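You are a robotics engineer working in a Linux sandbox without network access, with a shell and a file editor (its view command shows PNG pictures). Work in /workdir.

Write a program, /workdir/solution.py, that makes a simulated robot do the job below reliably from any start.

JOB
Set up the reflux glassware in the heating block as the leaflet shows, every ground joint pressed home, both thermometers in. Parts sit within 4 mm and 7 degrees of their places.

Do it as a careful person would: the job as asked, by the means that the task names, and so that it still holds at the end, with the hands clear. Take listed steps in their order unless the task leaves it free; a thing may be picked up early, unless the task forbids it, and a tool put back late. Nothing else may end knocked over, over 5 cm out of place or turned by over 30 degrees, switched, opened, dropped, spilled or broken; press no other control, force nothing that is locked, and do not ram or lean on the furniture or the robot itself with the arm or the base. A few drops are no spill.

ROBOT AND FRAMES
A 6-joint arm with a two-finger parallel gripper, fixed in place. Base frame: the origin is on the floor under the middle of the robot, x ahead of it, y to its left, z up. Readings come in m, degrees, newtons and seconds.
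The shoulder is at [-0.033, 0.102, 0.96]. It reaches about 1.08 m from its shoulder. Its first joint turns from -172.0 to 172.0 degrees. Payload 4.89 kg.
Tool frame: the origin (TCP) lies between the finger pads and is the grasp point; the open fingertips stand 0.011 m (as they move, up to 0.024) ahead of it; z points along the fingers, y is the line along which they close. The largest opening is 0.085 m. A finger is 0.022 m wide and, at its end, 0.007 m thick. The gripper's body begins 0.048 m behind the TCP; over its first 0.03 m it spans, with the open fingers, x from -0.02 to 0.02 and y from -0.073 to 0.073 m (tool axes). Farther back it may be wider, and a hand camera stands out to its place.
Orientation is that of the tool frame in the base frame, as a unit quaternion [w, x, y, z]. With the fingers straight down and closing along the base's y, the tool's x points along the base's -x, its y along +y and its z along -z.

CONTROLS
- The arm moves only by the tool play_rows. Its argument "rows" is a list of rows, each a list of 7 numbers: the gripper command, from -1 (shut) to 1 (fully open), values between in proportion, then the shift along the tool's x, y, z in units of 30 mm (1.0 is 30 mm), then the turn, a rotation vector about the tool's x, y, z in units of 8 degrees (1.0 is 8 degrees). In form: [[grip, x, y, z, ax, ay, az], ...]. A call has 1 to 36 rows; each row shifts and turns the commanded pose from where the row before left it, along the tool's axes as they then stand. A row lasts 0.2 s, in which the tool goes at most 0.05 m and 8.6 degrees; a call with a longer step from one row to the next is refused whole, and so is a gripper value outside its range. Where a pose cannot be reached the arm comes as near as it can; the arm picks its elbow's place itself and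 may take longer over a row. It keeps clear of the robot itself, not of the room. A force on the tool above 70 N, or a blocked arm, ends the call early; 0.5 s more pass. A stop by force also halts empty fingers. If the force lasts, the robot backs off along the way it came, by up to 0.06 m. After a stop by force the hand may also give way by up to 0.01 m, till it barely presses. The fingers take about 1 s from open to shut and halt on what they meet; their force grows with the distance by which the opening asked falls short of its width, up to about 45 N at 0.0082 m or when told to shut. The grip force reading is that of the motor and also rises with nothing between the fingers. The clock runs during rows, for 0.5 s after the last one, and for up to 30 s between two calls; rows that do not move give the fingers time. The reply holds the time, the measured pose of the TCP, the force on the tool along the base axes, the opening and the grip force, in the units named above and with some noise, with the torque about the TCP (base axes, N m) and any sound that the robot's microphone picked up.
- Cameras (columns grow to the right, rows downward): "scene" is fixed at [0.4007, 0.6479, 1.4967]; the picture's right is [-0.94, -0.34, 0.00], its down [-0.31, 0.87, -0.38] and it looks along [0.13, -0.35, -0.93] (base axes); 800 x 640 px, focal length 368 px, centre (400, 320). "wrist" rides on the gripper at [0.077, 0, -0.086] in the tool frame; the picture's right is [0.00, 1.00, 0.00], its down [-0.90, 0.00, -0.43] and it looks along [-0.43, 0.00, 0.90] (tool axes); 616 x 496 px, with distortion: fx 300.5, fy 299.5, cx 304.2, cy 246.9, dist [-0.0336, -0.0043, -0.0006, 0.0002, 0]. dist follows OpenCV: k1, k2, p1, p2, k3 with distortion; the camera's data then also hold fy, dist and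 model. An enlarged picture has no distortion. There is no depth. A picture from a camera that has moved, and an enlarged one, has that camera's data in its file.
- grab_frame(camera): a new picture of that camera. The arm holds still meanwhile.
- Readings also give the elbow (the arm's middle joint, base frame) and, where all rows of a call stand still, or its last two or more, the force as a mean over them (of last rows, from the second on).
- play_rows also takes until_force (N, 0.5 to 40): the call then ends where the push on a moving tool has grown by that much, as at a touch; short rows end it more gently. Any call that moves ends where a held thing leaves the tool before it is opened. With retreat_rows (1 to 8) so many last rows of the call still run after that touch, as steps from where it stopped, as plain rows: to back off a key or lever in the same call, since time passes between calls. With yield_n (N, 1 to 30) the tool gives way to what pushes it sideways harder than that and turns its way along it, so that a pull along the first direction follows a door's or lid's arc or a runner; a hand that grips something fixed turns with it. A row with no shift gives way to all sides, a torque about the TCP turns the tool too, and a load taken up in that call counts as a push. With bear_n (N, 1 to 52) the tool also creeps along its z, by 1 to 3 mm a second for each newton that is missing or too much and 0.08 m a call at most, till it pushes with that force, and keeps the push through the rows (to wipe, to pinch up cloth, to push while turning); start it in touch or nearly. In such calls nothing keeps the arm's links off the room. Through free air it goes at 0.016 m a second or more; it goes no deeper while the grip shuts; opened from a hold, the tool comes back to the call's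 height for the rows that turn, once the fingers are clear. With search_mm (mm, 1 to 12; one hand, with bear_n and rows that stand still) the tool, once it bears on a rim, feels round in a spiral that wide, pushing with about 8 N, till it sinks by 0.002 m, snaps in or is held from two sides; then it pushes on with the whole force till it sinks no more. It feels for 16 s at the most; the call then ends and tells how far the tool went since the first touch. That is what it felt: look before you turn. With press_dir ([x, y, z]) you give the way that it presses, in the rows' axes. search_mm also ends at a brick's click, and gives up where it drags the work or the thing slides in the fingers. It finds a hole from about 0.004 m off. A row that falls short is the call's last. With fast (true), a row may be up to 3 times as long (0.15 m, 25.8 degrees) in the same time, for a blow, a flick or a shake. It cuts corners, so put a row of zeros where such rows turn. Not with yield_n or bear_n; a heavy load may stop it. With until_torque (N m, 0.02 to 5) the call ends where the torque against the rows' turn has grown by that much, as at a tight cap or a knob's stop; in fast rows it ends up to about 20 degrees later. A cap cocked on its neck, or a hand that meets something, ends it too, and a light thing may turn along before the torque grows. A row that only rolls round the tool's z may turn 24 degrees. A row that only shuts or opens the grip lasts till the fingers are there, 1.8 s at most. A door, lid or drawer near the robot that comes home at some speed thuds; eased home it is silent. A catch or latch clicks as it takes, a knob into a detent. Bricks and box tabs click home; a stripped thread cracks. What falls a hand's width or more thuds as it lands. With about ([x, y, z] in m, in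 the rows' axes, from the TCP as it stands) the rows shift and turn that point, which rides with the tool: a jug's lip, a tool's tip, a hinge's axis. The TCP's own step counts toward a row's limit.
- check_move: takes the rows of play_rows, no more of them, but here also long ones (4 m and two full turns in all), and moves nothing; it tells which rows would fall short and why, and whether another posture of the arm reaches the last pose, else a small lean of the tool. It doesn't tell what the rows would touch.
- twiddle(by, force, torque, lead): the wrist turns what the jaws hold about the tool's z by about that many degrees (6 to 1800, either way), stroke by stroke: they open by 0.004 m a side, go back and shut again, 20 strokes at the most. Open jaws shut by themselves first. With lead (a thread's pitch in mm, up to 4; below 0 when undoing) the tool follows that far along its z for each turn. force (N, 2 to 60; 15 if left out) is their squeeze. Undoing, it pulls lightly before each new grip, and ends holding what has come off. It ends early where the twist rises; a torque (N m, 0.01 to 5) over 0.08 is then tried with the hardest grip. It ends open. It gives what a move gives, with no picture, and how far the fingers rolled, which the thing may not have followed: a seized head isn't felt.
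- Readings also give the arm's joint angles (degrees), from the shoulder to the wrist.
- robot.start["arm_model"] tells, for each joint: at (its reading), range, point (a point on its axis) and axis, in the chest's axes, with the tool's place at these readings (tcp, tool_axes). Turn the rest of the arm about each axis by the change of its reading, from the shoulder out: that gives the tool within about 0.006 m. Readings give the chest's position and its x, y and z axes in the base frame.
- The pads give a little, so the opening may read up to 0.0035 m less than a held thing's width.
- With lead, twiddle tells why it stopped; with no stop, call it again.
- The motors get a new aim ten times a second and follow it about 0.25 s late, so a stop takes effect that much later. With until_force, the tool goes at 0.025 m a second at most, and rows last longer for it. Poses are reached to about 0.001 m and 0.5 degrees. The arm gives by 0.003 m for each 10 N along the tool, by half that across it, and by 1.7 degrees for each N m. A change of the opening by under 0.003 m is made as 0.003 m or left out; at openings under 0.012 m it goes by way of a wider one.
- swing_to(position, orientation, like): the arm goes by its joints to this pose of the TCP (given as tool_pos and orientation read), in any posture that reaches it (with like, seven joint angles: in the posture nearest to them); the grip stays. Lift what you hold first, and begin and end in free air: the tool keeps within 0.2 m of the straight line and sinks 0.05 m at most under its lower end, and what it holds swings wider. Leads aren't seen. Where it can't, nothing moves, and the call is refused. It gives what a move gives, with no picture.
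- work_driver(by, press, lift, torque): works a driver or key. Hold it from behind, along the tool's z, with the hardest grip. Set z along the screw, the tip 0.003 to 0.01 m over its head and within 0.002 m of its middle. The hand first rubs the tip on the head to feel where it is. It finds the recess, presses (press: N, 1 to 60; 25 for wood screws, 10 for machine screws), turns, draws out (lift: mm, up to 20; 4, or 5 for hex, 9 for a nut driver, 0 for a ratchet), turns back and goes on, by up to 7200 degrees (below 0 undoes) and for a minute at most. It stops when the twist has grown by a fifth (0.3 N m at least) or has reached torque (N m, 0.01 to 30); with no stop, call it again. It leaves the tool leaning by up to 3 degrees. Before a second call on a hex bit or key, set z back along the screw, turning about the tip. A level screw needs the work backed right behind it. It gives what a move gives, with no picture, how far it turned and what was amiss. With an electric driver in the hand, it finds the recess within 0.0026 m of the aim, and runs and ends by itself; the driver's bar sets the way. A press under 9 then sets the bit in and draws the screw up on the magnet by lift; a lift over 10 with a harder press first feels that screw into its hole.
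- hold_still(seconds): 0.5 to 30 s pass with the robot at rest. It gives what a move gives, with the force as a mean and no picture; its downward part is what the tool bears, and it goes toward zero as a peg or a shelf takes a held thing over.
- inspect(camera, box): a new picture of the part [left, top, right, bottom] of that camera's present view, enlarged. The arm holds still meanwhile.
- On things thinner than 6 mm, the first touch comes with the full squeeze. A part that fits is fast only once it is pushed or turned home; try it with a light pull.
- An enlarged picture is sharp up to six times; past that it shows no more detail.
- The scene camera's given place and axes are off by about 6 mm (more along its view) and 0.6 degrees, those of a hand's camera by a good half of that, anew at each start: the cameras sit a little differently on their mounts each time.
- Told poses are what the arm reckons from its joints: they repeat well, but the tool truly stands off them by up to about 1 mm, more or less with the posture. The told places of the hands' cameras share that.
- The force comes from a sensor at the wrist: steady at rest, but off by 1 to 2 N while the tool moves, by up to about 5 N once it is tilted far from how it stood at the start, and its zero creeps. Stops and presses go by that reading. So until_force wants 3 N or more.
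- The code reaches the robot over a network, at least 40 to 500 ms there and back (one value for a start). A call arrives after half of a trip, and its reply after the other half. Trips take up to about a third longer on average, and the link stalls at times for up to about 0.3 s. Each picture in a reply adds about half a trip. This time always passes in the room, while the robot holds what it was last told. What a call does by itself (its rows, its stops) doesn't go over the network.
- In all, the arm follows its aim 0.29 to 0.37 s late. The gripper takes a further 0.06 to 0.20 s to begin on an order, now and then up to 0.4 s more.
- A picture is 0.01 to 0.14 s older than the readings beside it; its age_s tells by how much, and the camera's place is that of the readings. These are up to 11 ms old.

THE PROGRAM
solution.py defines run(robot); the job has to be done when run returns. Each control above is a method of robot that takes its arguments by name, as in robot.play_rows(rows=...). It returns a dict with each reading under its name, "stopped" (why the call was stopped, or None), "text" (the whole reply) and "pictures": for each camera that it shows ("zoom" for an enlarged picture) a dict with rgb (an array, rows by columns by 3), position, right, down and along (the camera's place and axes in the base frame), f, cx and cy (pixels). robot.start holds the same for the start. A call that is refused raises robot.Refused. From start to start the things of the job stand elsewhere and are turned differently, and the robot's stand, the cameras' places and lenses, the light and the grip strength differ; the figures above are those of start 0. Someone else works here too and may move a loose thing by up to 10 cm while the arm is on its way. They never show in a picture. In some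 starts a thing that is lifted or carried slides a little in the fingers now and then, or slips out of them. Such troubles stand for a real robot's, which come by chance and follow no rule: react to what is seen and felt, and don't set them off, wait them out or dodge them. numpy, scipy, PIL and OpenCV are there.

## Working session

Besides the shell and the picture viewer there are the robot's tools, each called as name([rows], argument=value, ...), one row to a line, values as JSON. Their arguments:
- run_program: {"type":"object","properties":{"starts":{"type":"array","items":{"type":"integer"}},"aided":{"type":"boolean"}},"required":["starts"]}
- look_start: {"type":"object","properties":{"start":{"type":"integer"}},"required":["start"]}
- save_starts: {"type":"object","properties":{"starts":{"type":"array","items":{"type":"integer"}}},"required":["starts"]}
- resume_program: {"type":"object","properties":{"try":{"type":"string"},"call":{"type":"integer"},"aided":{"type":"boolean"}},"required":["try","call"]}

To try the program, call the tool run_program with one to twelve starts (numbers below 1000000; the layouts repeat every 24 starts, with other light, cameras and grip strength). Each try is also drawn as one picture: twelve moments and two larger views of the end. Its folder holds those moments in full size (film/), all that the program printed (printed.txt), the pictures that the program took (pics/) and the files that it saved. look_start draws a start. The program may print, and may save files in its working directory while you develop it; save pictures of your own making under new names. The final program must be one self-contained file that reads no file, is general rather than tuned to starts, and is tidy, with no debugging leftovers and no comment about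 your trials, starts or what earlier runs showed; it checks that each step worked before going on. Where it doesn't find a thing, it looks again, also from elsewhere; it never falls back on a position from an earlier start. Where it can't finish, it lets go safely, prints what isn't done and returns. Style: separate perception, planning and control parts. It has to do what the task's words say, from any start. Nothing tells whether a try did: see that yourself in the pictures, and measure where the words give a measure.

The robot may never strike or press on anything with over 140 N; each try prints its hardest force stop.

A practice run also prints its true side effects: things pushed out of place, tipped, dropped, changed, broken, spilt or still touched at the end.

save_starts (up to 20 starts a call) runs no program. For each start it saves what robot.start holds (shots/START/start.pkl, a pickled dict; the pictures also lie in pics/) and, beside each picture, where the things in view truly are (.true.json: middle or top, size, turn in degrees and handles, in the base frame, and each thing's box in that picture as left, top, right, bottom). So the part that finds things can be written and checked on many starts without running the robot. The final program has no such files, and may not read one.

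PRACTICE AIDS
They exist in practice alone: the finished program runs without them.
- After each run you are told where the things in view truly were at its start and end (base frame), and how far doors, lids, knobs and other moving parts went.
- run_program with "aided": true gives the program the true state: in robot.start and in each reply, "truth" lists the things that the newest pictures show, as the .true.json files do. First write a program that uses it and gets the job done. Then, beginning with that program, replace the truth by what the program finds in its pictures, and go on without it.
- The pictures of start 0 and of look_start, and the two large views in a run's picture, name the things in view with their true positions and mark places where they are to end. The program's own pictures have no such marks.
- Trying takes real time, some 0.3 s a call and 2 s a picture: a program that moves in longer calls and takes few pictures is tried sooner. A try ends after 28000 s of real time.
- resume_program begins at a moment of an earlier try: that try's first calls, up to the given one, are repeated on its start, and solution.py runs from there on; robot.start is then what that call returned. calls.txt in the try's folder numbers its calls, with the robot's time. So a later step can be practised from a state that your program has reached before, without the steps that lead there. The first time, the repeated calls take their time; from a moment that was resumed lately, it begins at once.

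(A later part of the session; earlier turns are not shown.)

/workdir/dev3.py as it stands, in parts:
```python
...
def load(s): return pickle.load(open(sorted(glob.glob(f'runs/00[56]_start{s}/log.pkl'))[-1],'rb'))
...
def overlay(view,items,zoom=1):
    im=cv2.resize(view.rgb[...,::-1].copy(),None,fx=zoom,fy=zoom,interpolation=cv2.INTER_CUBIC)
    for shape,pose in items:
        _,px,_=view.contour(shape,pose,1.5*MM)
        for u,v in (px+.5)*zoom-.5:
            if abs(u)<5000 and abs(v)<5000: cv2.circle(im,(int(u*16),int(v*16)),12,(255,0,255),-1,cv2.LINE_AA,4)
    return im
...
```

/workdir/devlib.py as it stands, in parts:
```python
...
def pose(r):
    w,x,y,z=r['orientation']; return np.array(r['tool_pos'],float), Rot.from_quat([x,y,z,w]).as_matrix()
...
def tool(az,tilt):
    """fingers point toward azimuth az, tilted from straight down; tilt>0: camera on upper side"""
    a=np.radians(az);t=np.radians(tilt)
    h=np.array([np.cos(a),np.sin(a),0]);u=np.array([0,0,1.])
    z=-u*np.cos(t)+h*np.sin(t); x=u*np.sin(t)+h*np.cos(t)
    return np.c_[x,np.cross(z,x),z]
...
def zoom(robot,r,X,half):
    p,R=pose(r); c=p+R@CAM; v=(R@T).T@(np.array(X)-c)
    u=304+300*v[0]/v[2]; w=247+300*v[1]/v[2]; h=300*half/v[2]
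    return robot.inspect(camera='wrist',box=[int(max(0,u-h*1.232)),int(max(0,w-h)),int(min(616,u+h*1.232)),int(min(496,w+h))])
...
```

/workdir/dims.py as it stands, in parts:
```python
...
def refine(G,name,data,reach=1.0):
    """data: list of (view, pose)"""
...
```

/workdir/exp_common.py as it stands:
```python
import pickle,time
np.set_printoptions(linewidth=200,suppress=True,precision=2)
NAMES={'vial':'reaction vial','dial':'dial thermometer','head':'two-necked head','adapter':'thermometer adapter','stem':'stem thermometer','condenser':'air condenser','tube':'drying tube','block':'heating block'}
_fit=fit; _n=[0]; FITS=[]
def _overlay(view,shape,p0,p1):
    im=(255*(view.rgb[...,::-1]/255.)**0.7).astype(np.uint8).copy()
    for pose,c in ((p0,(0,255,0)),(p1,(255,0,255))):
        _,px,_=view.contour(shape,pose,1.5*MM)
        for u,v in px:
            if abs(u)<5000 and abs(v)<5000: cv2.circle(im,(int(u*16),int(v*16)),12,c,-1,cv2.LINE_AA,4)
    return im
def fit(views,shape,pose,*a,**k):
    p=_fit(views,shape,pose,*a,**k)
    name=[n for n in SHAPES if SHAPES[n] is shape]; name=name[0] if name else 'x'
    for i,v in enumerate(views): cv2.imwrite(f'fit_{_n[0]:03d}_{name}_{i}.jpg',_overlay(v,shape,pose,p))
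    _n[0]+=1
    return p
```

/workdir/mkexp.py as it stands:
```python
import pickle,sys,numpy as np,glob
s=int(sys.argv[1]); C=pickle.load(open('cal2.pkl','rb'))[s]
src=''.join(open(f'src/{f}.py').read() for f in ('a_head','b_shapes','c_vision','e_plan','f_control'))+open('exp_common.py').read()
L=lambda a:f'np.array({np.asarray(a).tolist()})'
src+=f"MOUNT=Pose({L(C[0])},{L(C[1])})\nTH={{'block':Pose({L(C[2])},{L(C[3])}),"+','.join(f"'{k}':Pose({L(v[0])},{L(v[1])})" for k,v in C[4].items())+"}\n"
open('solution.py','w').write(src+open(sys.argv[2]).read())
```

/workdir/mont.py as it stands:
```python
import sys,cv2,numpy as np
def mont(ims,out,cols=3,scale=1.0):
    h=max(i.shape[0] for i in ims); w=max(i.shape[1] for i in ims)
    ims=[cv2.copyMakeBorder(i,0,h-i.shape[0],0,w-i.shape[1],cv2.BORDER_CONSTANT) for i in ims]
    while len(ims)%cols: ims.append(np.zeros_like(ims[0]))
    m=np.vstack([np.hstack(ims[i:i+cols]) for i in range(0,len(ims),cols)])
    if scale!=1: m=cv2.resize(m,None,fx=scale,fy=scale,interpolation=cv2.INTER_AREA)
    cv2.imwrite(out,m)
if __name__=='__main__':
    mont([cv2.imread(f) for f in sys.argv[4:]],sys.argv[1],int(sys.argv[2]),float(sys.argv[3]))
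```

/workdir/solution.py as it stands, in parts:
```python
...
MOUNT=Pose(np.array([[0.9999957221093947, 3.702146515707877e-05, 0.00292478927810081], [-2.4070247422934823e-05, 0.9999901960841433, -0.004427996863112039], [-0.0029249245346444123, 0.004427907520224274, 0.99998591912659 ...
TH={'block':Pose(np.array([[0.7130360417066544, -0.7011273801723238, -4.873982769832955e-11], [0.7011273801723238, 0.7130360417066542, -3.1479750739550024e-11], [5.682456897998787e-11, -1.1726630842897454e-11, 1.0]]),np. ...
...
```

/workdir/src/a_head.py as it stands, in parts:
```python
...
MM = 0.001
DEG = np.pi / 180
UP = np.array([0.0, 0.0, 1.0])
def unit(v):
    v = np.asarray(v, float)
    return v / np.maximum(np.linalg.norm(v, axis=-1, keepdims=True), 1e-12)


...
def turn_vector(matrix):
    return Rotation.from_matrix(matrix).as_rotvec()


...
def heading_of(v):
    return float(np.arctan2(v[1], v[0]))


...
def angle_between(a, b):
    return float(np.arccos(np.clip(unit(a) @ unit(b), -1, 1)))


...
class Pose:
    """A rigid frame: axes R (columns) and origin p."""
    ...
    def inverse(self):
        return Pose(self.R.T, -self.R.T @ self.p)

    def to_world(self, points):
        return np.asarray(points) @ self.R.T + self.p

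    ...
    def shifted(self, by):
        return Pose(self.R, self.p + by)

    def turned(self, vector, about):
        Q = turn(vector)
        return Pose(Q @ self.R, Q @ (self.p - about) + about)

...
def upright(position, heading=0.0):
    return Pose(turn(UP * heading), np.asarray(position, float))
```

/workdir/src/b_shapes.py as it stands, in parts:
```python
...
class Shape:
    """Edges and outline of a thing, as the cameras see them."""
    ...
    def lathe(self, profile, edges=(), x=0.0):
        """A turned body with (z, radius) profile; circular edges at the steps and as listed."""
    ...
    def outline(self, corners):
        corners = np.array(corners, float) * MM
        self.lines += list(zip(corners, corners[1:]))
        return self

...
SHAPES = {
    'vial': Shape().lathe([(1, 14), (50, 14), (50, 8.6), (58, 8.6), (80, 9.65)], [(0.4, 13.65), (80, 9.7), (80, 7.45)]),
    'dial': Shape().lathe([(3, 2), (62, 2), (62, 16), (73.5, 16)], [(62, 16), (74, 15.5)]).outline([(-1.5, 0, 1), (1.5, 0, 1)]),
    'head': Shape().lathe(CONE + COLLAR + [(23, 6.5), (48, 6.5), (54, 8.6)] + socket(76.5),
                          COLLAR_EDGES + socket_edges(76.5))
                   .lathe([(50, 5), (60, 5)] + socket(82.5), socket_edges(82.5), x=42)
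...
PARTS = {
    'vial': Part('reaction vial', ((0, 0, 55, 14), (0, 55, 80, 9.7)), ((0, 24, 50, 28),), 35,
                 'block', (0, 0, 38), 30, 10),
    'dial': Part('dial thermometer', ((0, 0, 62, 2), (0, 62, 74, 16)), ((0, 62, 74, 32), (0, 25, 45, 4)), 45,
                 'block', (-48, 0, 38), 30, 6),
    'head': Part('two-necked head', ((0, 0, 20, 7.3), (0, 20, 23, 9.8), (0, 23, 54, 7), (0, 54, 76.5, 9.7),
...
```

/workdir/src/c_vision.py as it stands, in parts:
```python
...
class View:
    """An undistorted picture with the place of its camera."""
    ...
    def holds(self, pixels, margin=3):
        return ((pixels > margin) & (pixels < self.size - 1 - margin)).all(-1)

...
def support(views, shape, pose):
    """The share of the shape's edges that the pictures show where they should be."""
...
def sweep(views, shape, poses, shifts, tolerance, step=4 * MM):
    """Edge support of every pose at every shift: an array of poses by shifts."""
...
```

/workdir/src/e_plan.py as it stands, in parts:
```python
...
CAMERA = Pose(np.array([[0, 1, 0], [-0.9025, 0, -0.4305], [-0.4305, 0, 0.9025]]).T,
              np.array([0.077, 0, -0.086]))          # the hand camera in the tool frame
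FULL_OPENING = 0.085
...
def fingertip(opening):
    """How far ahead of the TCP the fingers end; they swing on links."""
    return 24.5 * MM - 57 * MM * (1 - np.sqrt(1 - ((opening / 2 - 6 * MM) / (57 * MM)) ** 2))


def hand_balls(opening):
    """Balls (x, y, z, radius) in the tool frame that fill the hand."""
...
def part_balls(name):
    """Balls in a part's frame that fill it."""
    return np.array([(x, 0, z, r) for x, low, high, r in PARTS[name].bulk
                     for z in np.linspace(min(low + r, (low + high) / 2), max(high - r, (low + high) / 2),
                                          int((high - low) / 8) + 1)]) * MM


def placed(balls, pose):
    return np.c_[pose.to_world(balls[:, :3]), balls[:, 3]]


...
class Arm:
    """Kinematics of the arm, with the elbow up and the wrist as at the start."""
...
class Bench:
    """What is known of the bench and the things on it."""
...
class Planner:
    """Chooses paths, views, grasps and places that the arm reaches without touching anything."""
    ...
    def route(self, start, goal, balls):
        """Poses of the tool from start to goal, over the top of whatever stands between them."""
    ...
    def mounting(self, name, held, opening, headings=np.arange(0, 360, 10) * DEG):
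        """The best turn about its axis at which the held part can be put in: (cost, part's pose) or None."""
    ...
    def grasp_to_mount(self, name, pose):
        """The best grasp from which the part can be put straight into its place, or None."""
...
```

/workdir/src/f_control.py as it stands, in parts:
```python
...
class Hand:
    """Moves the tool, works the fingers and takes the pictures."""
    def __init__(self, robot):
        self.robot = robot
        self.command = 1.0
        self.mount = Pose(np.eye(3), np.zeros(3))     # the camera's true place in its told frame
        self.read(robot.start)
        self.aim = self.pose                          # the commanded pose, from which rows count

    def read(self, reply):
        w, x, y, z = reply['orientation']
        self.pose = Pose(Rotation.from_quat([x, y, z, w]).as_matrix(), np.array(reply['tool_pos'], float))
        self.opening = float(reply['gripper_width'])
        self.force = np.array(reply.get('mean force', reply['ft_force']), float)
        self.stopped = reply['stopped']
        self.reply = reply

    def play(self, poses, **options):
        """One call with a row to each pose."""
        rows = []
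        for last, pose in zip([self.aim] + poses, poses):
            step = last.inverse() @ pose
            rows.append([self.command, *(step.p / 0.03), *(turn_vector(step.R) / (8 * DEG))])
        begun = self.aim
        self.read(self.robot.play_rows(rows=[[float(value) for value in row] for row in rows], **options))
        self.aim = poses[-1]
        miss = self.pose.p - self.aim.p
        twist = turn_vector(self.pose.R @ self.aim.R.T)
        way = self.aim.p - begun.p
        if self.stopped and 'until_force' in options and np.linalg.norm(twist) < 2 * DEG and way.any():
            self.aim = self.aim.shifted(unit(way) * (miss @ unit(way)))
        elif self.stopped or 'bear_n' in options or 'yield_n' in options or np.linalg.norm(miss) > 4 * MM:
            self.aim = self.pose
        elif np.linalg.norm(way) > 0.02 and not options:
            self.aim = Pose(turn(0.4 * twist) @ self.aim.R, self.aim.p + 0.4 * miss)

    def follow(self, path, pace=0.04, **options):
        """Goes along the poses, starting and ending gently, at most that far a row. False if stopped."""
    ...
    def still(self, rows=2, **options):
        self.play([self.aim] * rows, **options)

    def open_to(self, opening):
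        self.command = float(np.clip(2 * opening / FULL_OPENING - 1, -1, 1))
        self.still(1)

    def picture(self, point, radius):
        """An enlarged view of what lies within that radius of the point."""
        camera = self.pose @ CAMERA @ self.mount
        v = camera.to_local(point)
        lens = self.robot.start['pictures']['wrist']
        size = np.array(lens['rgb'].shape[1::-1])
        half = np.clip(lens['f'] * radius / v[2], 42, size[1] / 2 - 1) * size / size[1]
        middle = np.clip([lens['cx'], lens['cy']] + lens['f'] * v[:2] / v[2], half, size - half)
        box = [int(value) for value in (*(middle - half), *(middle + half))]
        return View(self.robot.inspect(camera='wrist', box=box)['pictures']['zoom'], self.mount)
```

```bash
cd /workdir && cat > dev8.py <<'E'
from dev3 import *
for s in range(12):
    st=pickle.load(open(f'shots/{s}/start.pkl','rb'))
    w,x,y,z=st['orientation']; tool=Pose(Rotation.from_quat([x,y,z,w]).as_matrix(),np.array(st['tool_pos']))
    p=np.array(st['pictures']['wrist']['position'])
    print(s,(p-tool.to_world([0.0768,0,-0.08615]))/MM, st['tool_pos'], st['arm_model']['tcp'], st['chest position'])
print({k:v for k,v in st['pictures']['wrist'].items() if k!='rgb'})
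print(st['arm_model'])
E
python dev8.py; cat runs/011_start10/pics/016_wrist.json; cat runs/011_start10/calls.txt | head -40
```

```text
0 [ 0.6  -0.35 -0.15] [0.3162, 0.4174, 1.0529] [0.3163, 0.4173, 0.0929] [0.0, -0.0001, 0.96]
1 [0.5  0.7  0.15] [0.2505, 0.3771, 1.1091] [0.2507, 0.3771, 0.1491] [0.0001, 0.0001, 0.96]
2 [ 0.8  -0.45 -0.25] [0.2437, 0.4495, 1.0196] [0.2438, 0.4495, 0.0595] [-0.0001, 0.0001, 0.9599]
3 [ 0.63 -0.76 -0.4 ] [0.5379, 0.1556, 1.0104] [0.5381, 0.1555, 0.0503] [0.0001, 0.0, 0.9597]
4 [-0.    1.11 -0.05] [0.0082, 0.4491, 1.043] [0.0082, 0.4491, 0.083] [0.0, -0.0001, 0.9601]
5 [ 0.    1.3  -0.05] [0.1437, 0.5104, 1.0913] [0.1436, 0.5107, 0.1313] [0.0001, -0.0, 0.9601]
6 [-1.4  -0.25 -0.35] [0.5743, 0.2766, 1.0739] [0.5742, 0.2766, 0.1138] [-0.0, -0.0001, 0.96]
7 [ 0.6  -1.3  -0.05] [0.3853, 0.4206, 1.0273] [0.3852, 0.4204, 0.0673] [0.0, -0.0001, 0.9601]
8 [ 0.9   0.9  -0.05] [0.5203, 0.2078, 1.0941] [0.5204, 0.2079, 0.1341] [-0.0, 0.0, 0.96]
9 [-0.7   1.   -0.15] [0.329, 0.3329, 1.073] [0.3291, 0.3329, 0.113] [0.0002, 0.0001, 0.9602]
10 [ 0.3   0.95 -0.05] [0.3854, 0.4984, 1.0564] [0.3856, 0.4982, 0.0963] [0.0001, 0.0001, 0.9599]
11 [-0.8   0.95 -0.05] [0.196, 0.4668, 1.1148] [0.196, 0.4667, 0.1549] [0.0, 0.0, 0.96]
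{'position': array([0.12, 0.47, 1.2 ]), 'right': array([-0.,  1., -0.]), 'down': array([0.9 , 0.  , 0.43]), 'along': array([ 0.43, -0.  , -0.9 ]), 'f': 300.5, 'cx': 304.2, 'cy': 246.9, 'fy': 299.5, 'dist': array([-0.03, -0.  , -0.  ,  0.  ,  0.  ]), 'model': 'radial', 'age_s': 0.028}
{'at': [57.76, -3.19, 0.0, 97.21, 94.0, 90.0, 57.7], 'range': [[-170.0, 170.0], [-95.0, 112.0], [0.0, 0.0], [2.0, 164.0], [-66.0, 273.0], [-170.0, 170.0], [-175.0, 175.0]], 'point': [[0.06, 0.0, 0.0], [-0.0567, 0.0736, 0.0], [-0.0567, 0.0736, 0.0], [0.0414, -0.0163, 0.4243], [0.2501, 0.3145, 0.3969], [0.1426, 0.3822, 0.3969], [0.196, 0.4668, 0.2969]], 'axis': [[0.0, 0.0, 1.0], [-0.8458, 0.5335, 0.0], [0.0, 0.0, 0.0], [-0.8458, 0.5335, 0.0], [0.8458, -0.5335, 0.0], [-0.5335, -0.8458, 0.0002], [0.0, -0.0002, -1.0]], 'slides': [False, False, False, False, False, False, False], 'tcp': [0.196, 0.4667, 0.1549], 'tool_axes': [[-1.0, -0.0011, 0.0], [-0.0011, 1.0, -0.0002], [0.0, -0.0002, -1.0]]}
{"position": [0.5573, 0.3516, 0.9625], "right": [-1.0, 0.0049, -0.0039], "down": [0.0026, 0.8925, 0.4511], "along": [0.0058, 0.4511, -0.8924], "f": 300.5, "cx": 304.2, "cy": 246.9, "fy": 299.5, "dist": [-0.0336, -0.0043, -0.0006, 0.0002, 0], "model": "radial", "age_s": 0.05}1 2.2 s play_rows
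2 6.0 s play_rows
3 8.5 s play_rows
4 9.9 s play_rows
5 11.9 s play_rows
6 15.2 s play_rows
7 15.4 s inspect
8 17.2 s play_rows
9 20.4 s play_rows
10 21.6 s play_rows
11 23.9 s play_rows
12 24.1 s grab_frame
13 26.4 s play_rows
14 32.9 s play_rows
15 35.4 s play_rows
16 37.0 s play_rows
17 39.2 s play_rows
18 45.6 s play_rows
19 45.8 s inspect
20 47.6 s play_rows
21 49.1 s play_rows
22 66.5 s play_rows
23 67.8 s play_rows
```

```bash
cd /workdir && cat > dev8.py <<'E'
from dev3 import *
import json
C=pickle.load(open('cal2.pkl','rb'))[10]; m=Pose(C[0],C[1]); B=Pose(C[2],C[3])
ims=[]
for n in ('009','026'):
    p=json.load(open(f'runs/011_start10/pics/{n}_zoom.json')); p['rgb']=cv2.imread(f'runs/011_start10/pics/{n}_zoom.png')[...,::-1].copy()
    v=View(p,m); ims.append(overlay(v,[(SHAPES['block'],B),(SHAPES['vial'],B.shifted(UP*0.008))]))
    b=fit([v],SHAPES['block'],B,[5*MM,5*MM,5*MM,1e-7,1e-7,2*DEG]); print((b.p-B.p)/MM, B.to_world([-.048,0,0.038]))
mont(ims,'v/a.png',2)
E
python dev8.py
```

```text
[ 0.17  0.21 -0.36] [0.52 0.4  0.78]
[ 0.1   0.35 -0.49] [0.52 0.4  0.78]
```

View /workdir/v/a.png

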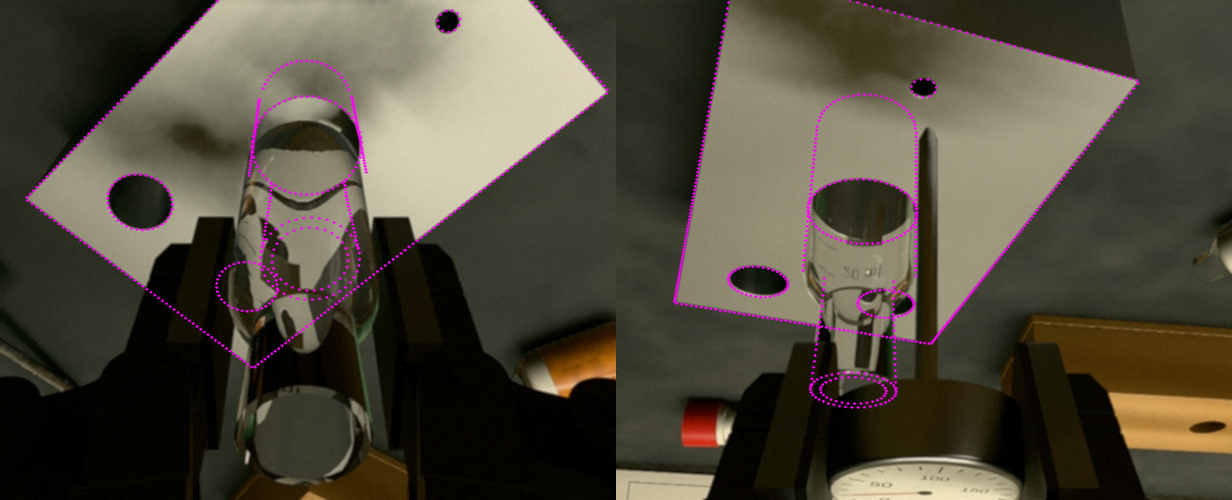

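```bash
cd /workdir && python - <<'E'
s=open('src/f_control.py').read()
s=s.replace("""        self.read(robot.start)
        self.aim = self.pose                          # the commanded pose, from which rows count
""","""        self.offsets = []                             # from the tool's readings to the camera's
        self.offset = np.zeros(3)
        self.read(robot.start)
        self.aim = self.pose                          # the commanded pose, from which rows count
        self.agree_with(robot.start['pictures']['wrist'])
""")
s=s.replace("""np.array(reply['tool_pos'], float))
""","""reply['tool_pos'] + self.offset)
""")
s=s.replace("""    def play(self, poses""","""    def agree_with(self, picture):
        \"\"\"Keeps the tool's readings in the frame in which the hand camera's places are told.\"\"\"
        self.offsets.append(picture['position'] - self.pose.to_world(CAMERA.p) + self.offset)
        change = np.median(self.offsets, 0) - self.offset
        self.offset, self.pose, self.aim = self.offset + change, self.pose.shifted(change), self.aim.shifted(change)

    def play(self, poses""")
s=s.replace("""        return View(self.robot.inspect(camera='wrist', box=box)['pictures']['zoom'], self.mount)
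""","""        self.shot = self.robot.inspect(camera='wrist', box=box)
        picture = self.shot['pictures']['zoom']
        self.agree_with(picture)
        return View(picture, self.mount)
""")
open('src/f_control.py','w').write(s)
s=open('src/e_plan.py').read()
s=s.replace("np.array([0.077, 0, -0.086]))  ","np.array([0.0768, 0, -0.0862]))")
open('src/e_plan.py','w').write(s)
E
cat > exp2.py <<'E'
def run(robot):
    hand=Hand(robot); hand.mount=MOUNT; arm=Arm(robot.start); bench=Bench(TH['block'].p[2],dict(TH)); pl=Planner(arm,bench)
    def say(tag,ref=None):
        d='' if ref is None else f'{(hand.pose.p-ref.p)/MM} {turn_vector(hand.pose.R@ref.R.T)/DEG}'
        extra={k:v for k,v in hand.reply.items() if not k.startswith('stopped') and k not in ('text','clock','tool_pos','orientation','ft_force','ft_torque','gripper_width','grip_force','joint angles','elbow','chest position','chest axes','truth','pictures','mean force',"joints allow a turn about the tool's z of")}
        print(tag,d,'F',hand.force,'w %.1f'%(hand.opening/MM),(hand.stopped or '')[:30],extra or '')
    def go(pose,balls):
        hand.follow(pl.route(hand.aim,pose,balls))
    def truth(name,pose=None,r=None):
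        r=r or robot.grab_frame(camera='wrist')
        for t in r['truth']:
            if t['name']==NAMES[name]:
                print('    truth',t['centre'],t['yaw'],t['tilt'],t['foot_top_z'],'' if pose is None else (pose.to_world(PARTS[name].middle)-hand.offset-t['centre'])/MM)
    for name in PARTS:
        part=PARTS[name]; t=time.time()
        cost,g=pl.grasp_to_mount(name,bench.things[name]); print('==',name,'plan %.1fs cost %.2f'%(time.time()-t,cost),'lean',angle_between(g.tool.axis,-UP)/DEG)
        hand.open_to(g.opening); pre=g.tool.shifted(g.entry)
        go(pre,hand_balls(g.opening))
        hand.follow([g.tool],0.01,until_force=6); say('at',g.tool)
        held=hand.pose.inverse()@bench.things[name]
        hand.open_to(0); say('shut',g.tool)
        del bench.things[name]
        hand.follow([hand.aim.shifted(UP*0.065)],0.02); say('lift')
        balls=np.vstack([hand_balls(g.width),placed(part_balls(name),held)])
        _,seat=pl.mounting(name,held,g.width+10*MM); print('seat heading',heading_of(seat.R[:,0])/DEG)
        hov=seat.shifted(UP*(part.depth*MM+0.012))
        go(hov@held.inverse(),balls)
        v=hand.picture(hov.to_world([0,0,part.length*0.4]),part.length*0.7)
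        tool=v.told@CAMERA.inverse()
        truth(name,tool@held,hand.shot)
        p=fit([v],SHAPES[name],tool@held,[1*MM,1*MM,1*MM,1*DEG,2*DEG,1*DEG],tool.R,part.middle,reaches=(1.5,1,.7,.5,.5))
        h2=tool.inverse()@p; print('  free d',(h2.p-held.p)/MM,np.cross(held.axis,h2.axis)/DEG,support([v],SHAPES[name],p)); truth(name,p,hand.shot)
        sight=unit((tool@held).to_world(part.middle)-v.camera.p); ax=np.c_[np.cross(tool.R[:,1],sight),tool.R[:,1],sight]
        p=fit([v],SHAPES[name],tool@held,[.1*MM,1*MM,.005*MM,1*DEG,.02*DEG,1*DEG],ax,part.middle,reaches=(1.5,1,.7,.5,.5))
        h2=tool.inverse()@p; print('  tied d',(h2.p-held.p)/MM,np.cross(held.axis,h2.axis)/DEG,support([v],SHAPES[name],p)); truth(name,p,hand.shot)
        held=h2; end=seat@held.inverse()
        hand.follow([end.shifted(UP*(part.depth*MM+0.004))],0.01)
        hand.follow([end.shifted(-UP*0.008)],0.004,until_force=4); say('down',end)
        truth(name)
        if (hand.pose.p-end.p)[2]>0.012: return
        if part.press>20:
            for k in (8,12,16,20,25,30,35):
                hand.follow([hand.aim.shifted(-UP*0.016)],0.002,until_force=k); say(f'push {k}',end)
            truth(name)
            hand.follow([hand.aim.shifted(UP*0.006)],0.002,until_force=4); say('pull',end)
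            truth(name)
            hand.follow([hand.aim.shifted(-UP*0.016)],0.002,until_force=5); say(f'push',end)
        hand.open_to(g.width+12*MM); say('open')
        hand.follow([hand.aim.shifted(-hand.pose.axis*0.07)],0.02)
        bench.things[name]=seat
        truth(name,seat)
E
python mkexp.py 10 exp2.py
```

```text
(no output)
```

run_program(starts=[10], aided=true)

```text
start 10: the program ran to its end; ended at 50 s after 23 calls; force stops 0; side effects: dial thermometer is still touched; picture: runs/012_start10/film.png
truly, at the start (base frame, m): heating block middle [0.558, 0.432, 0.759], turned 45.0 degrees; reaction vial middle [0.67, 0.63, 0.78], turned 85.0 degrees; stem thermometer middle [0.822, 0.387, 0.831], turned -48.0 degrees; dial thermometer middle [0.663, 0.528, 0.75], turned 29.0 degrees; two-necked head middle [0.775, 0.299, 0.749], turned 146.0 degrees; thermometer adapter middle [0.733, 0.594, 0.751], turned 150.0 degrees; air condenser middle [0.459, 0.674, 0.811], turned -34.0 degrees; drying tube middle [0.451, 0.531, 0.75], turned 27.0 degrees; glassware stand middle [0.504, 0.643, 0.757], turned -34.0 degrees
truly, at the end (base frame, m): heating block middle [0.558, 0.432, 0.759], turned 45.0 degrees; reaction vial middle [0.558, 0.432, 0.788], turned 129.0 degrees; stem thermometer middle [0.822, 0.387, 0.831], turned -48.0 degrees; dial thermometer middle [0.523, 0.396, 0.815], turned 145.0 degrees; two-necked head middle [0.775, 0.299, 0.749], turned 146.0 degrees; thermometer adapter middle [0.733, 0.594, 0.751], turned 150.0 degrees; air condenser middle [0.459, 0.674, 0.811], turned -34.0 degrees; drying tube middle [0.451, 0.531, 0.75], turned 27.0 degrees; glassware stand middle [0.504, 0.643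, 0.757], turned -34.0 degrees; glassware stand middle [0.808, 0.404, 0.765], turned -48.0 degrees
== vial plan 0.8s cost 0.18 lean 0.20383239372902012
at [ 0.31 -0.07 -0.  ] [-0.15 -0.1   0.03] F [ 0.4 -0.1  0.6] w 41.6  
shut [ 0.31 -0.07  0.2 ] [-0.15 -0.1   0.03] F [ 0.21 -0.04  0.64] w 27.5  
lift  F [ 0.4  0.5 -0.4] w 27.5  
seat heading 44.51752399524243
    truth [0.558, 0.432, 0.829] 129.0 0 [0.789, 0.869] [-0.66 -0.08  0.85]
  free d [-0.88 -0.61  0.56] [-0.31 -0.25  0.  ] 0.6778286371774462
    truth [0.558, 0.432, 0.829] 129.0 0 [0.789, 0.869] [0.18 0.62 0.29]
  tied d [-0.06 -0.62 -0.05] [-0.3  -0.01 -0.  ] 0.6605032755904575
    truth [0.558, 0.432, 0.829] 129.0 0 [0.789, 0.869] [ 0.17 -0.03  0.9 ]
down [ 0.58 -0.02  0.42] [-0.2   0.24 -0.12] F [0.2 0.2 1. ] w 27.5 stopped in row 12: the force o 
    truth [0.558, 0.432, 0.788] 129.0 0 [0.748, 0.828] 
open  F [0.31 0.23 0.3 ] w 39.6  
    truth [0.558, 0.432, 0.788] 129.0 0 [0.748, 0.828] [ 0.08 -0.41  0.41]
== dial plan 0.9s cost 0.18 lean 45.0
at [ 0.41 -0.12 -0.59] [-0.08  0.17 -0.05] F [ 1.  -0.8  1.3] w 45.5  
shut [ 0.41 -0.12 -0.39] [-0.08  0.17 -0.05] F [ 1.   -0.66  1.49] w 31.7  
lift  F [ 0.8 -0.4  0.5] w 31.7  
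seat heading 154.51752399524244
    truth [0.523, 0.396, 0.823] 145.0 4 [0.785, 0.862] [0.9  1.58 3.14]
  free d [-2.1   0.07  2.7 ] [-0.15 -1.75  0.09] 0.5671318473896183
    truth [0.523, 0.396, 0.823] 145.0 4 [0.785, 0.862] [1.84 3.41 1.85]
  tied d [0.11 0.05 0.05] [-0.12 -0.    0.07] 0.4261904520962548
    truth [0.523, 0.396, 0.823] 145.0 4 [0.785, 0.862] [0.91 1.5  3.03]
down [ 0.16 -0.23 32.28] [ 0.04 -0.18  0.11] F [ 1.5 -0.7  1.2] w 31.7 stopped in row 3: the force on 
    truth [0.523, 0.396, 0.815] 145.0 4 [0.777, 0.853]
```

```bash
cd /workdir && ls runs/012_start10 runs/012_start10/film && python mont.py v/a.png 2 1 runs/012_start10/fit_002* runs/012_start10/fit_003*
```

```text
runs/012_start10:
calls.txt
film
film.png
fit_000_vial_0.jpg
fit_001_vial_0.jpg
fit_002_dial_0.jpg
fit_003_dial_0.jpg
pics
printed.txt
solution.py

runs/012_start10/film:
00_0s.png
01_6s.png
02_6s.png
03_12s.png
04_18s.png
05_25s.png
06_25s.png
07_34s.png
08_40s.png
09_46s.png
10_46s.png
11_50s.png
```

View /workdir/v/a.png

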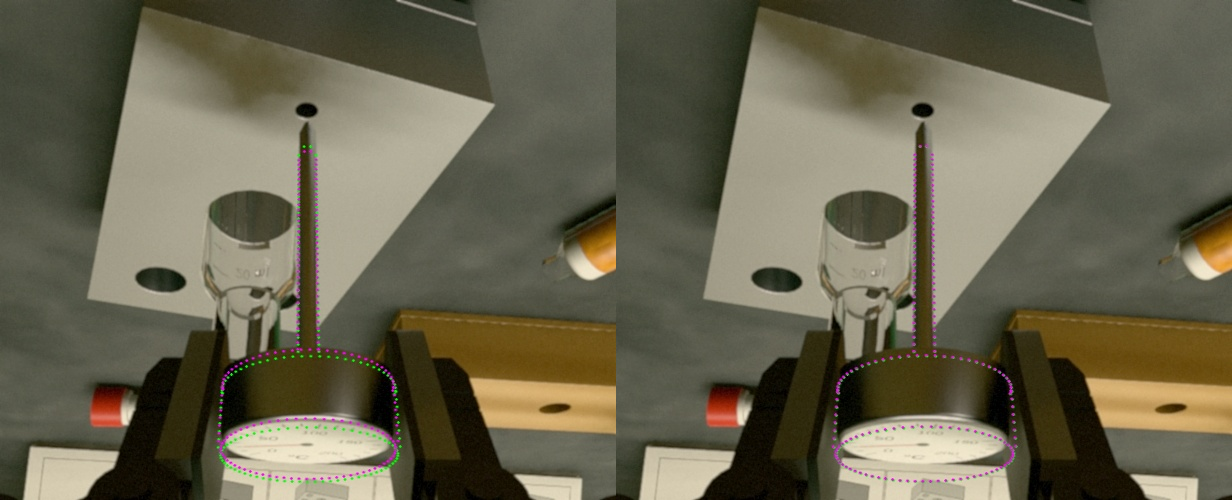

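```bash
cd /workdir && cat > exp3.py <<'E'
def run(robot):
    hand=Hand(robot); hand.mount=MOUNT; arm=Arm(robot.start); bench=Bench(TH['block'].p[2],dict(TH)); pl=Planner(arm,bench)
    LOG=[]
    def go(pose,balls):
        hand.follow(pl.route(hand.aim,pose,balls))
    def snap(tag,name,pose):
        part=PARTS[name]
        v=hand.picture(pose.to_world([0,0,part.length*0.5]),part.length*0.7)
        t=[t for t in hand.shot['truth'] if t['name']==NAMES[name]][0]
        print(tag,t['centre'],t['yaw'],t['tilt'],'pred tilt %.1f'%(angle_between(pose.axis,UP)/DEG),(pose.to_world(part.middle)-hand.offset-t['centre'])/MM,'w %.1f'%(hand.opening/MM))
        cv2.imwrite(f'snap_{len(LOG)}.jpg',_overlay(v,SHAPES[name],pose,pose))
        LOG.append((tag,name,hand.shot['pictures']['zoom'],pose.R,pose.p,t,hand.offset))
    for name in ['dial']:
        part=PARTS[name]; t=time.time()
        cost,g=pl.grasp_to_mount(name,bench.things[name]); print('==',name,'plan %.1fs cost %.2f'%(time.time()-t,cost),'lean',angle_between(g.tool.axis,-UP)/DEG, g.part.to_world([[0,0,62*MM],[0,0,74*MM]])/MM, fingertip(.032))
        hand.open_to(g.opening); pre=g.tool.shifted(g.entry)
        go(pre,hand_balls(g.opening))
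        hand.follow([g.tool],0.01,until_force=6)
        held=hand.pose.inverse()@bench.things[name]
        snap('at',name,hand.pose@held)
        hand.open_to(0)
        snap('shut',name,hand.pose@held)
        del bench.things[name]
        hand.follow([hand.aim.shifted(UP*0.065)],0.02)
        snap('lift',name,hand.pose@held)
        balls=np.vstack([hand_balls(g.width),placed(part_balls(name),held)])
        _,seat=pl.mounting(name,held,g.width+10*MM)
        hov=seat.shifted(UP*(part.depth*MM+0.012))
        go(hov@held.inverse(),balls)
        snap('hover',name,hand.pose@held)
        hand.still(20)
        snap('hover',name,hand.pose@held)
        hand.follow([hand.aim.shifted(UP*0.1),hand.aim])
        snap('hover',name,hand.pose@held)
    pickle.dump(LOG,open('log.pkl','wb'))
E
python mkexp.py 10 exp3.py
```

```text
(no output)
```

run_program(starts=[10], aided=true)

```text
start 10: the program ran to its end; ended at 26 s after 14 calls; force stops 0; side effects: dial thermometer is still touched; picture: runs/013_start10/film.png
truly, at the start (base frame, m): heating block middle [0.558, 0.432, 0.759], turned 45.0 degrees; reaction vial middle [0.67, 0.63, 0.78], turned 85.0 degrees; stem thermometer middle [0.822, 0.387, 0.831], turned -48.0 degrees; dial thermometer middle [0.663, 0.528, 0.75], turned 29.0 degrees; two-necked head middle [0.775, 0.299, 0.749], turned 146.0 degrees; thermometer adapter middle [0.733, 0.594, 0.751], turned 150.0 degrees; air condenser middle [0.459, 0.674, 0.811], turned -34.0 degrees; drying tube middle [0.451, 0.531, 0.75], turned 27.0 degrees; glassware stand middle [0.504, 0.643, 0.757], turned -34.0 degrees
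truly, at the end (base frame, m): heating block middle [0.558, 0.432, 0.759], turned 45.0 degrees; reaction vial middle [0.67, 0.63, 0.78], turned 85.0 degrees; stem thermometer middle [0.822, 0.387, 0.831], turned -48.0 degrees; dial thermometer middle [0.524, 0.398, 0.827], turned 35.0 degrees; two-necked head middle [0.775, 0.299, 0.749], turned 146.0 degrees; thermometer adapter middle [0.733, 0.594, 0.751], turned 150.0 degrees; air condenser middle [0.459, 0.674, 0.811], turned -34.0 degrees; drying tube middle [0.451, 0.531, 0.75], turned 27.0 degrees; glassware stand middle [0.504, 0.643, 0.757], turned -34.0 degrees; glassware stand middle [0.808, 0.404, 0.765], turned -48.0 degrees
== dial plan 0.6s cost 0.08 lean 36.99999999999999 [[ 1.94  0.   16.9 ]
 [-5.58  0.    7.55]] 0.023615951386392803
at [0.663, 0.528, 0.75] 29.0 77 pred tilt 75.8 [ 0.63 -0.63 -0.68] w 46.4
shut [0.664, 0.528, 0.75] 29.0 77 pred tilt 75.8 [-0.37 -0.63 -0.48] w 31.7
lift [0.664, 0.528, 0.815] 29.0 77 pred tilt 76.0 [-0.46 -0.57 -0.32] w 31.7
hover [0.524, 0.398, 0.827] 35.0 1 pred tilt 0.1 [ 0.1  -0.98  0.3 ] w 31.7
hover [0.524, 0.398, 0.827] 35.0 1 pred tilt 0.1 [ 0.13 -0.92  0.32] w 31.7
hover [0.524, 0.398, 0.827] 35.0 1 pred tilt 0.2 [ 0.25 -1.03  0.42] w 31.7
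```

```bash
cd /workdir && python mont.py v/a.png 3 0.9 runs/013_start10/snap_*.jpg
```

```text
(no output)
```

View /workdir/v/a.png

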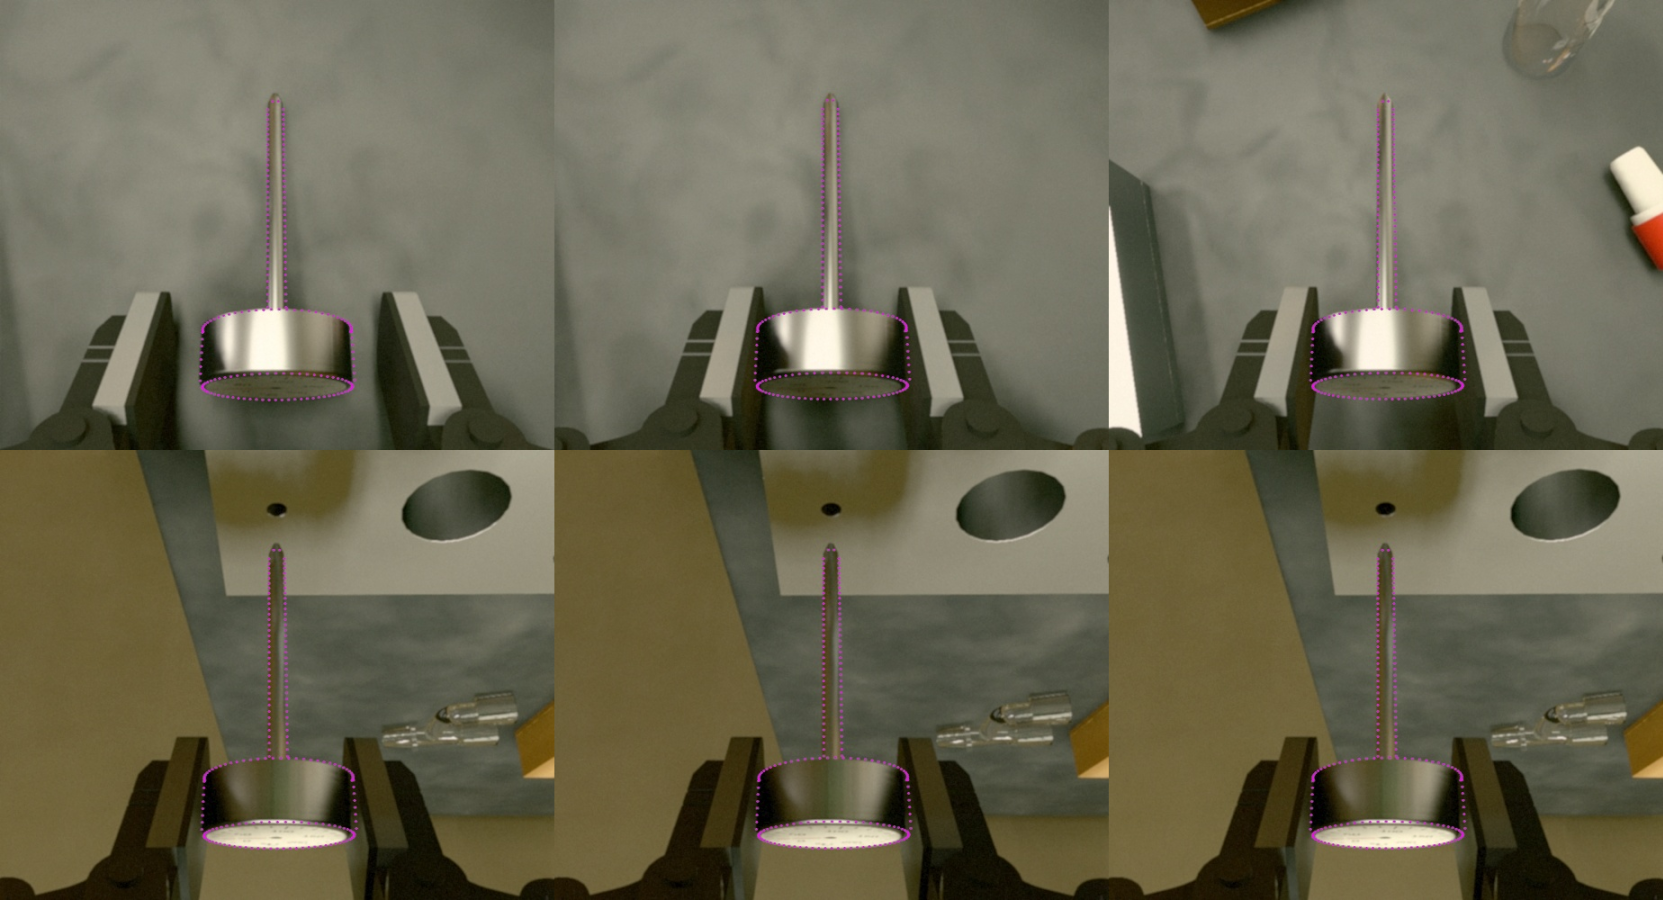

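```bash
cd /workdir && cat dims.py dev5.py && python -c "
import cv2,numpy as np,pickle
L=pickle.load(open('runs/013_start10/log.pkl','rb'))
a=L[3][2]['rgb'][...,::-1]; b=L[1][2]['rgb'][...,::-1]
g=lambda a:(255*(a/255.)**0.6).astype(np.uint8)
R=lambda a,k:cv2.resize(g(a),None,fx=k,fy=k,interpolation=cv2.INTER_CUBIC)
from mont import mont
mont([R(a[85:145,275:345],10),R(a[320:460,210:410],4),R(b[85:145,275:345],10),R(b[320:460,210:410],4)],'v/a.png',2,0.8)
"
```

```text
import numpy as np
def refine(G,name,data,reach=1.0):
    """data: list of (view, pose)"""
    Shape,MM=G['Shape'],G['MM']; S=G['SHAPES'][name]
    els=[('ring',r) for r in S.rings]+[('cone',c) for c in S.cones]
    for kind,e in els:
        s=Shape(); s.drums=S.drums; s.boxes=S.boxes
        (s.rings if kind=='ring' else s.cones).append(e)
        A=[];b=[];w=[];sup=[]
        for v,p in data:
            pts,way,off,wt=G['edge_equations'](v,s,p,reach*MM,1.0*MM)
            if not len(pts): continue
            sup.append(G['support']([v],s,p))
            L=p.to_local(pts); wl=way@p.R
            if kind=='ring':
                rad=G['unit'](L-e[0]); A.append(np.c_[wl[:,2],(wl*rad).sum(1),wl[:,0]])
            else:
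                ax=G['unit'](e[1]-e[0]); t=(L-e[0])@ax; rad=G['unit'](L-e[0]-t[:,None]*ax); t/=np.linalg.norm(e[1]-e[0])
                g=(wl*rad).sum(1); nn=np.cross(ax,[0,1,0]); A.append(np.c_[g*(1-t),g*t,wl@nn])
            b.append(off);w.append(wt)
        if not A: print('   none',kind,e); continue
        A=np.vstack(A);b=np.concatenate(b);w=np.concatenate(w);w0=w/w.max()
        for i in range(10):
            x=np.linalg.solve(A.T@(A*w[:,None])+np.eye(3)*1e-3*np.trace(A.T@(A*w[:,None])),A.T@(b*w)); w=w0/(1+(b-A@x)**2)
        if kind=='ring': print('   ring x%.0f z%.1f r%.2f -> z %.2f r %.2f (dx %.2f) sup %.2f'%(e[0][0]/MM,e[0][2]/MM,e[1]/MM,(e[0][2]+x[0])/MM,(e[1]+x[1])/MM,x[2]/MM,np.mean(sup)))
        else: print('   cone x%.0f z%.1f-%.1f r%.2f %.2f -> %.2f %.2f (dn %.2f) sup %.2f'%(e[0][0]/MM,e[0][2]/MM,e[1][2]/MM,e[2]/MM,e[3]/MM,(e[2]+x[0])/MM,(e[3]+x[1])/MM,x[2]/MM,np.mean(sup)))
import dev3,dims
from dev3 import *
C=pickle.load(open('cal2.pkl','rb')); L=[load(s) for s in range(12)]
for n in ['head','tube','adapter','dial','vial','condenser','stem']:
    print(n); data=[]
    for s in range(12):
        data+=[(View(l[3],Pose(*C[s][:2])),Pose(*C[s][4][n])) for l in L[s][0] if l[0]==NAMES[n]]
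    dims.refine(vars(dev3),n,data)
```

View /workdir/v/a.png

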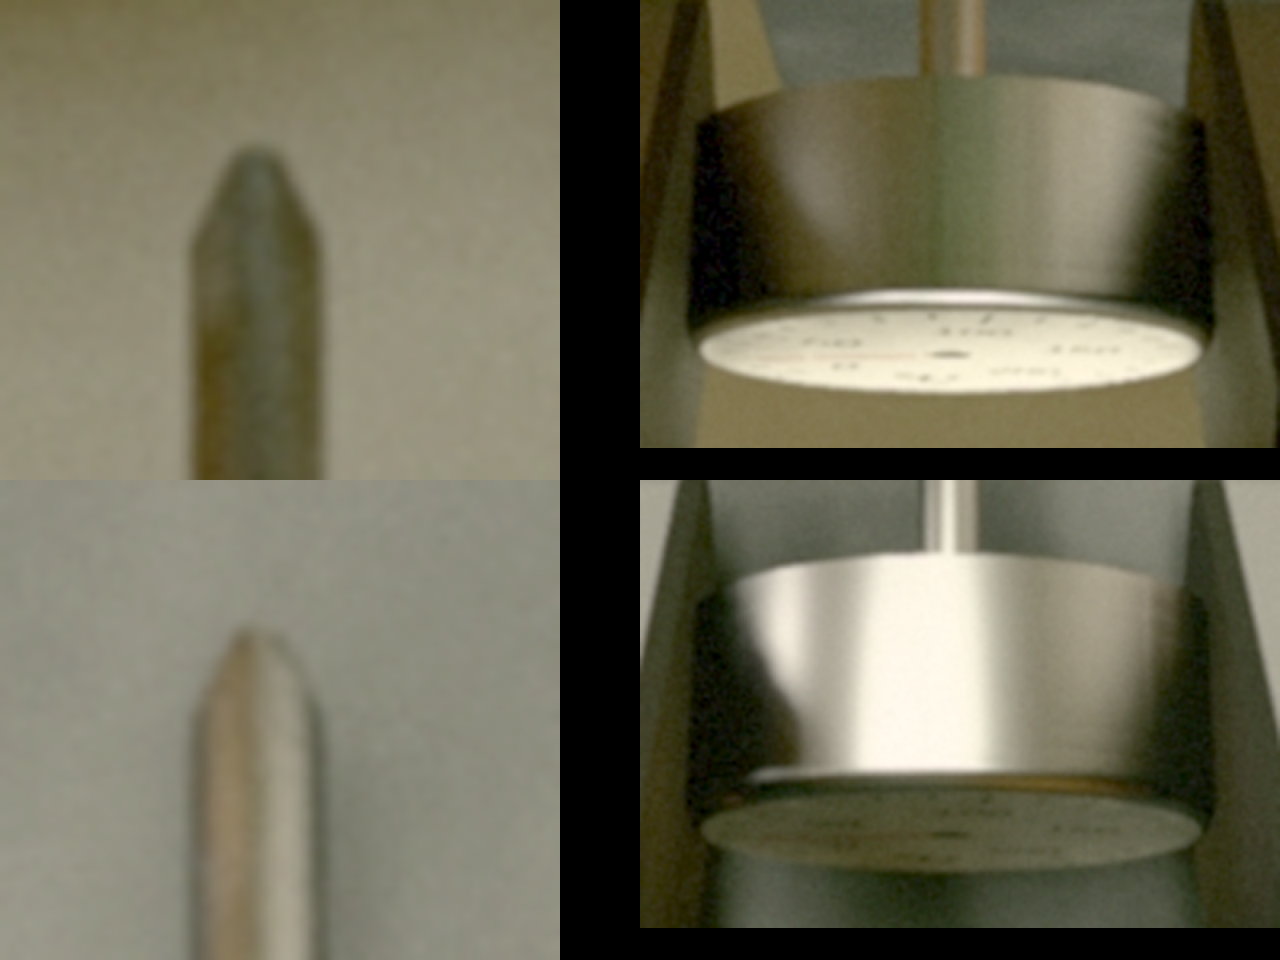

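```bash
cd /workdir && python - <<'E'
s=open('src/b_shapes.py').read()
s=s.replace("""Shape().lathe([(3, 2), (62, 2), (62, 16), (73.5, 16)], [(62, 16), (74, 15.5)]).outline([(-1.5, 0, 1), (1.5, 0, 1)]),""",
"""Shape().lathe([(0, 0.6), (0.6, 0.88), (1.2, 1.16), (1.8, 1.44), (2.4, 1.72), (3, 2), (62, 2), (62, 16), (73, 16), (74, 15)],
                          [(62, 16), (74, 15)]),""")
open('src/b_shapes.py','w').write(s)
E
cat > dev9.py <<'E'
from dev3 import *
import json,dev3,dims
exec(open('src/e_plan.py').read())
C=pickle.load(open('cal2.pkl','rb'))[10]; m=Pose(C[0],C[1]); B=Pose(C[2],C[3])
def locate_held(view,name,pose,span=1):
    tool=view.told@CAMERA.inverse(); shape=SHAPES[name]
    x,low,high,_=np.array(PARTS[name].holds[0])*MM
    pivot=np.array([x,0,(low+high)/2]); grip=pose.to_world(pivot)
    angles=np.arange(-16,16.1,1)*DEG
    grid=np.array([(a,b,c) for a in np.arange(-10,10.1,.8) for b in (-.7,0,.7) for c in np.arange(-10,10.1,.8)])*MM
    poses=[pose.turned(tool.R[:,1]*a,grip) for a in angles]
    sc=sweep([view],shape,poses,grid@tool.R.T,0.4*MM,2*MM)
    sc=sc-0.01*np.hypot(angles[:,None]/(3*DEG),np.linalg.norm(grid,axis=1)/(2*MM))
    i,j=np.unravel_index(sc.argmax(),sc.shape)
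    p=poses[i].shifted(tool.R@grid[j]); print('  sweep',angles[i]/DEG,grid[j]/MM,sc.max())
    return fit([view],shape,p,[1*MM,1*MM,1*MM,1*DEG,2*DEG,1*DEG],tool.R,pivot,reaches=(1,.7,.5,.4,.4))
ims=[];data=[]
off=np.array([.32,1.11,0])*MM
for f,c in (('011_start10/pics/026',None),('012_start10/pics/027',[0.523,0.396,0.823])):
    f=sorted(glob.glob('runs/'+f[:-3]+'*zoom.json'))[-1][:-5]
    p=json.load(open(f+'.json')); p['rgb']=cv2.imread(f+'.png')[...,::-1].copy(); v=View(p,m)
    p0=upright(B.to_world([-.048,0,.050]),heading_of(v.camera.R[:,0]))
    t=time.time(); p=locate_held(v,'dial',p0); print(time.time()-t,(p.p-p0.p)/MM,angle_between(p.axis,UP)/DEG,p.to_world([0,0,.037])*1e3-off*1e3,c,support([v],SHAPES['dial'],p))
    ims.append(overlay(v,[(SHAPES['dial'],p)])); data.append((v,p))
for l in pickle.load(open('runs/013_start10/log.pkl','rb')):
    v=View(l[2],m); p0=Pose(l[3],l[4]); p=locate_held(v,'dial',p0)
    print(l[0],(p.p-p0.p)/MM,angle_between(p.axis,UP)/DEG,p.to_world([0,0,.037])*1e3-off*1e3,l[5]['centre'],l[5]['tilt'],support([v],SHAPES['dial'],p)); data.append((v,p))
dims.refine(vars(dev3),'dial',data,0.6)
mont(ims,'v/a.png',2)
E
python dev9.py
```

```text
  sweep 1.0 [-2.   0.7  2. ] 0.6795223336337807
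0.17807507514953613 [-0.2   1.88 -1.61] 2.265661967054674 [524.56 400.89 825.69] None 0.772829068710545
  sweep 3.0 [0.4 0.  5.2] 0.6824461732518481
0.1637568473815918 [-0.39 -0.48 -4.79] 2.867731544701351 [524.4  399.   822.49] [0.523, 0.396, 0.823] 0.7647837081988045
  sweep 1.0 [ 0.4  0.  -0.4] 0.7699465925483332
at [-0.38  0.1   0.64] 76.85199910217895 [663.29 527.33 749.11] [0.663, 0.528, 0.75] 77 0.821734728886181
  sweep 1.0 [-0.4  0.   0.4] 0.6977665002135859
shut [-0.16  0.08  0.17] 76.17540215359625 [663.28 527.47 749.18] [0.664, 0.528, 0.75] 77 0.7659061657534422
  sweep -1.0 [-2.  -0.7  2.8] 0.6565194001804157
lift [-0.18 -0.58 -5.33] 74.58554404146136 [663.2  527.23 810.04] [0.664, 0.528, 0.815] 77 0.7448074436632861
  sweep 1.0 [-0.4 -0.7  0.4] 0.6845666722064253
hover [-0.84  0.79  0.2 ] 0.5916649689488582 [523.44 397.57 827.23] [0.524, 0.398, 0.827] 1 0.751947401331782
  sweep 0.0 [-1.2 -0.7  1.2] 0.697482563699181
hover [ 1.28 -1.43 -0.19] 0.33938051950984954 [525.28 395.69 826.85] [0.524, 0.398, 0.827] 1 0.7701620328037022
  sweep 1.0 [-0.4 -0.7  0.4] 0.6879033998255965
hover [-0.93  0.89  0.27] 0.563419396676872 [523.52 397.5  827.42] [0.524, 0.398, 0.827] 1 0.764531106067131
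   ring x0 z62.0 r16.00 -> z 61.92 r 15.96 (dx 0.02) sup 0.58
   ring x0 z74.0 r15.00 -> z 74.03 r 14.90 (dx 0.04) sup 0.82
   cone x0 z0.0-0.6 r0.60 0.88 -> 0.69 0.97 (dn 0.00) sup 0.51
   cone x0 z0.6-1.2 r0.88 1.16 -> 0.97 1.25 (dn -0.02) sup 0.64
   cone x0 z1.2-1.8 r1.16 1.44 -> 1.19 1.47 (dn -0.01) sup 0.68
   cone x0 z1.8-2.4 r1.44 1.72 -> 1.41 1.69 (dn 0.03) sup 0.65
   cone x0 z2.4-3.0 r1.72 2.00 -> 1.64 1.92 (dn 0.01) sup 0.62
   cone x0 z3.0-62.0 r2.00 2.00 -> 1.87 1.94 (dn 0.03) sup 0.89
   cone x0 z62.0-73.0 r16.00 16.00 -> 15.92 15.91 (dn -0.03) sup 0.60
   cone x0 z73.0-74.0 r16.00 15.00 -> 16.04 15.04 (dn -0.08) sup 0.22
```

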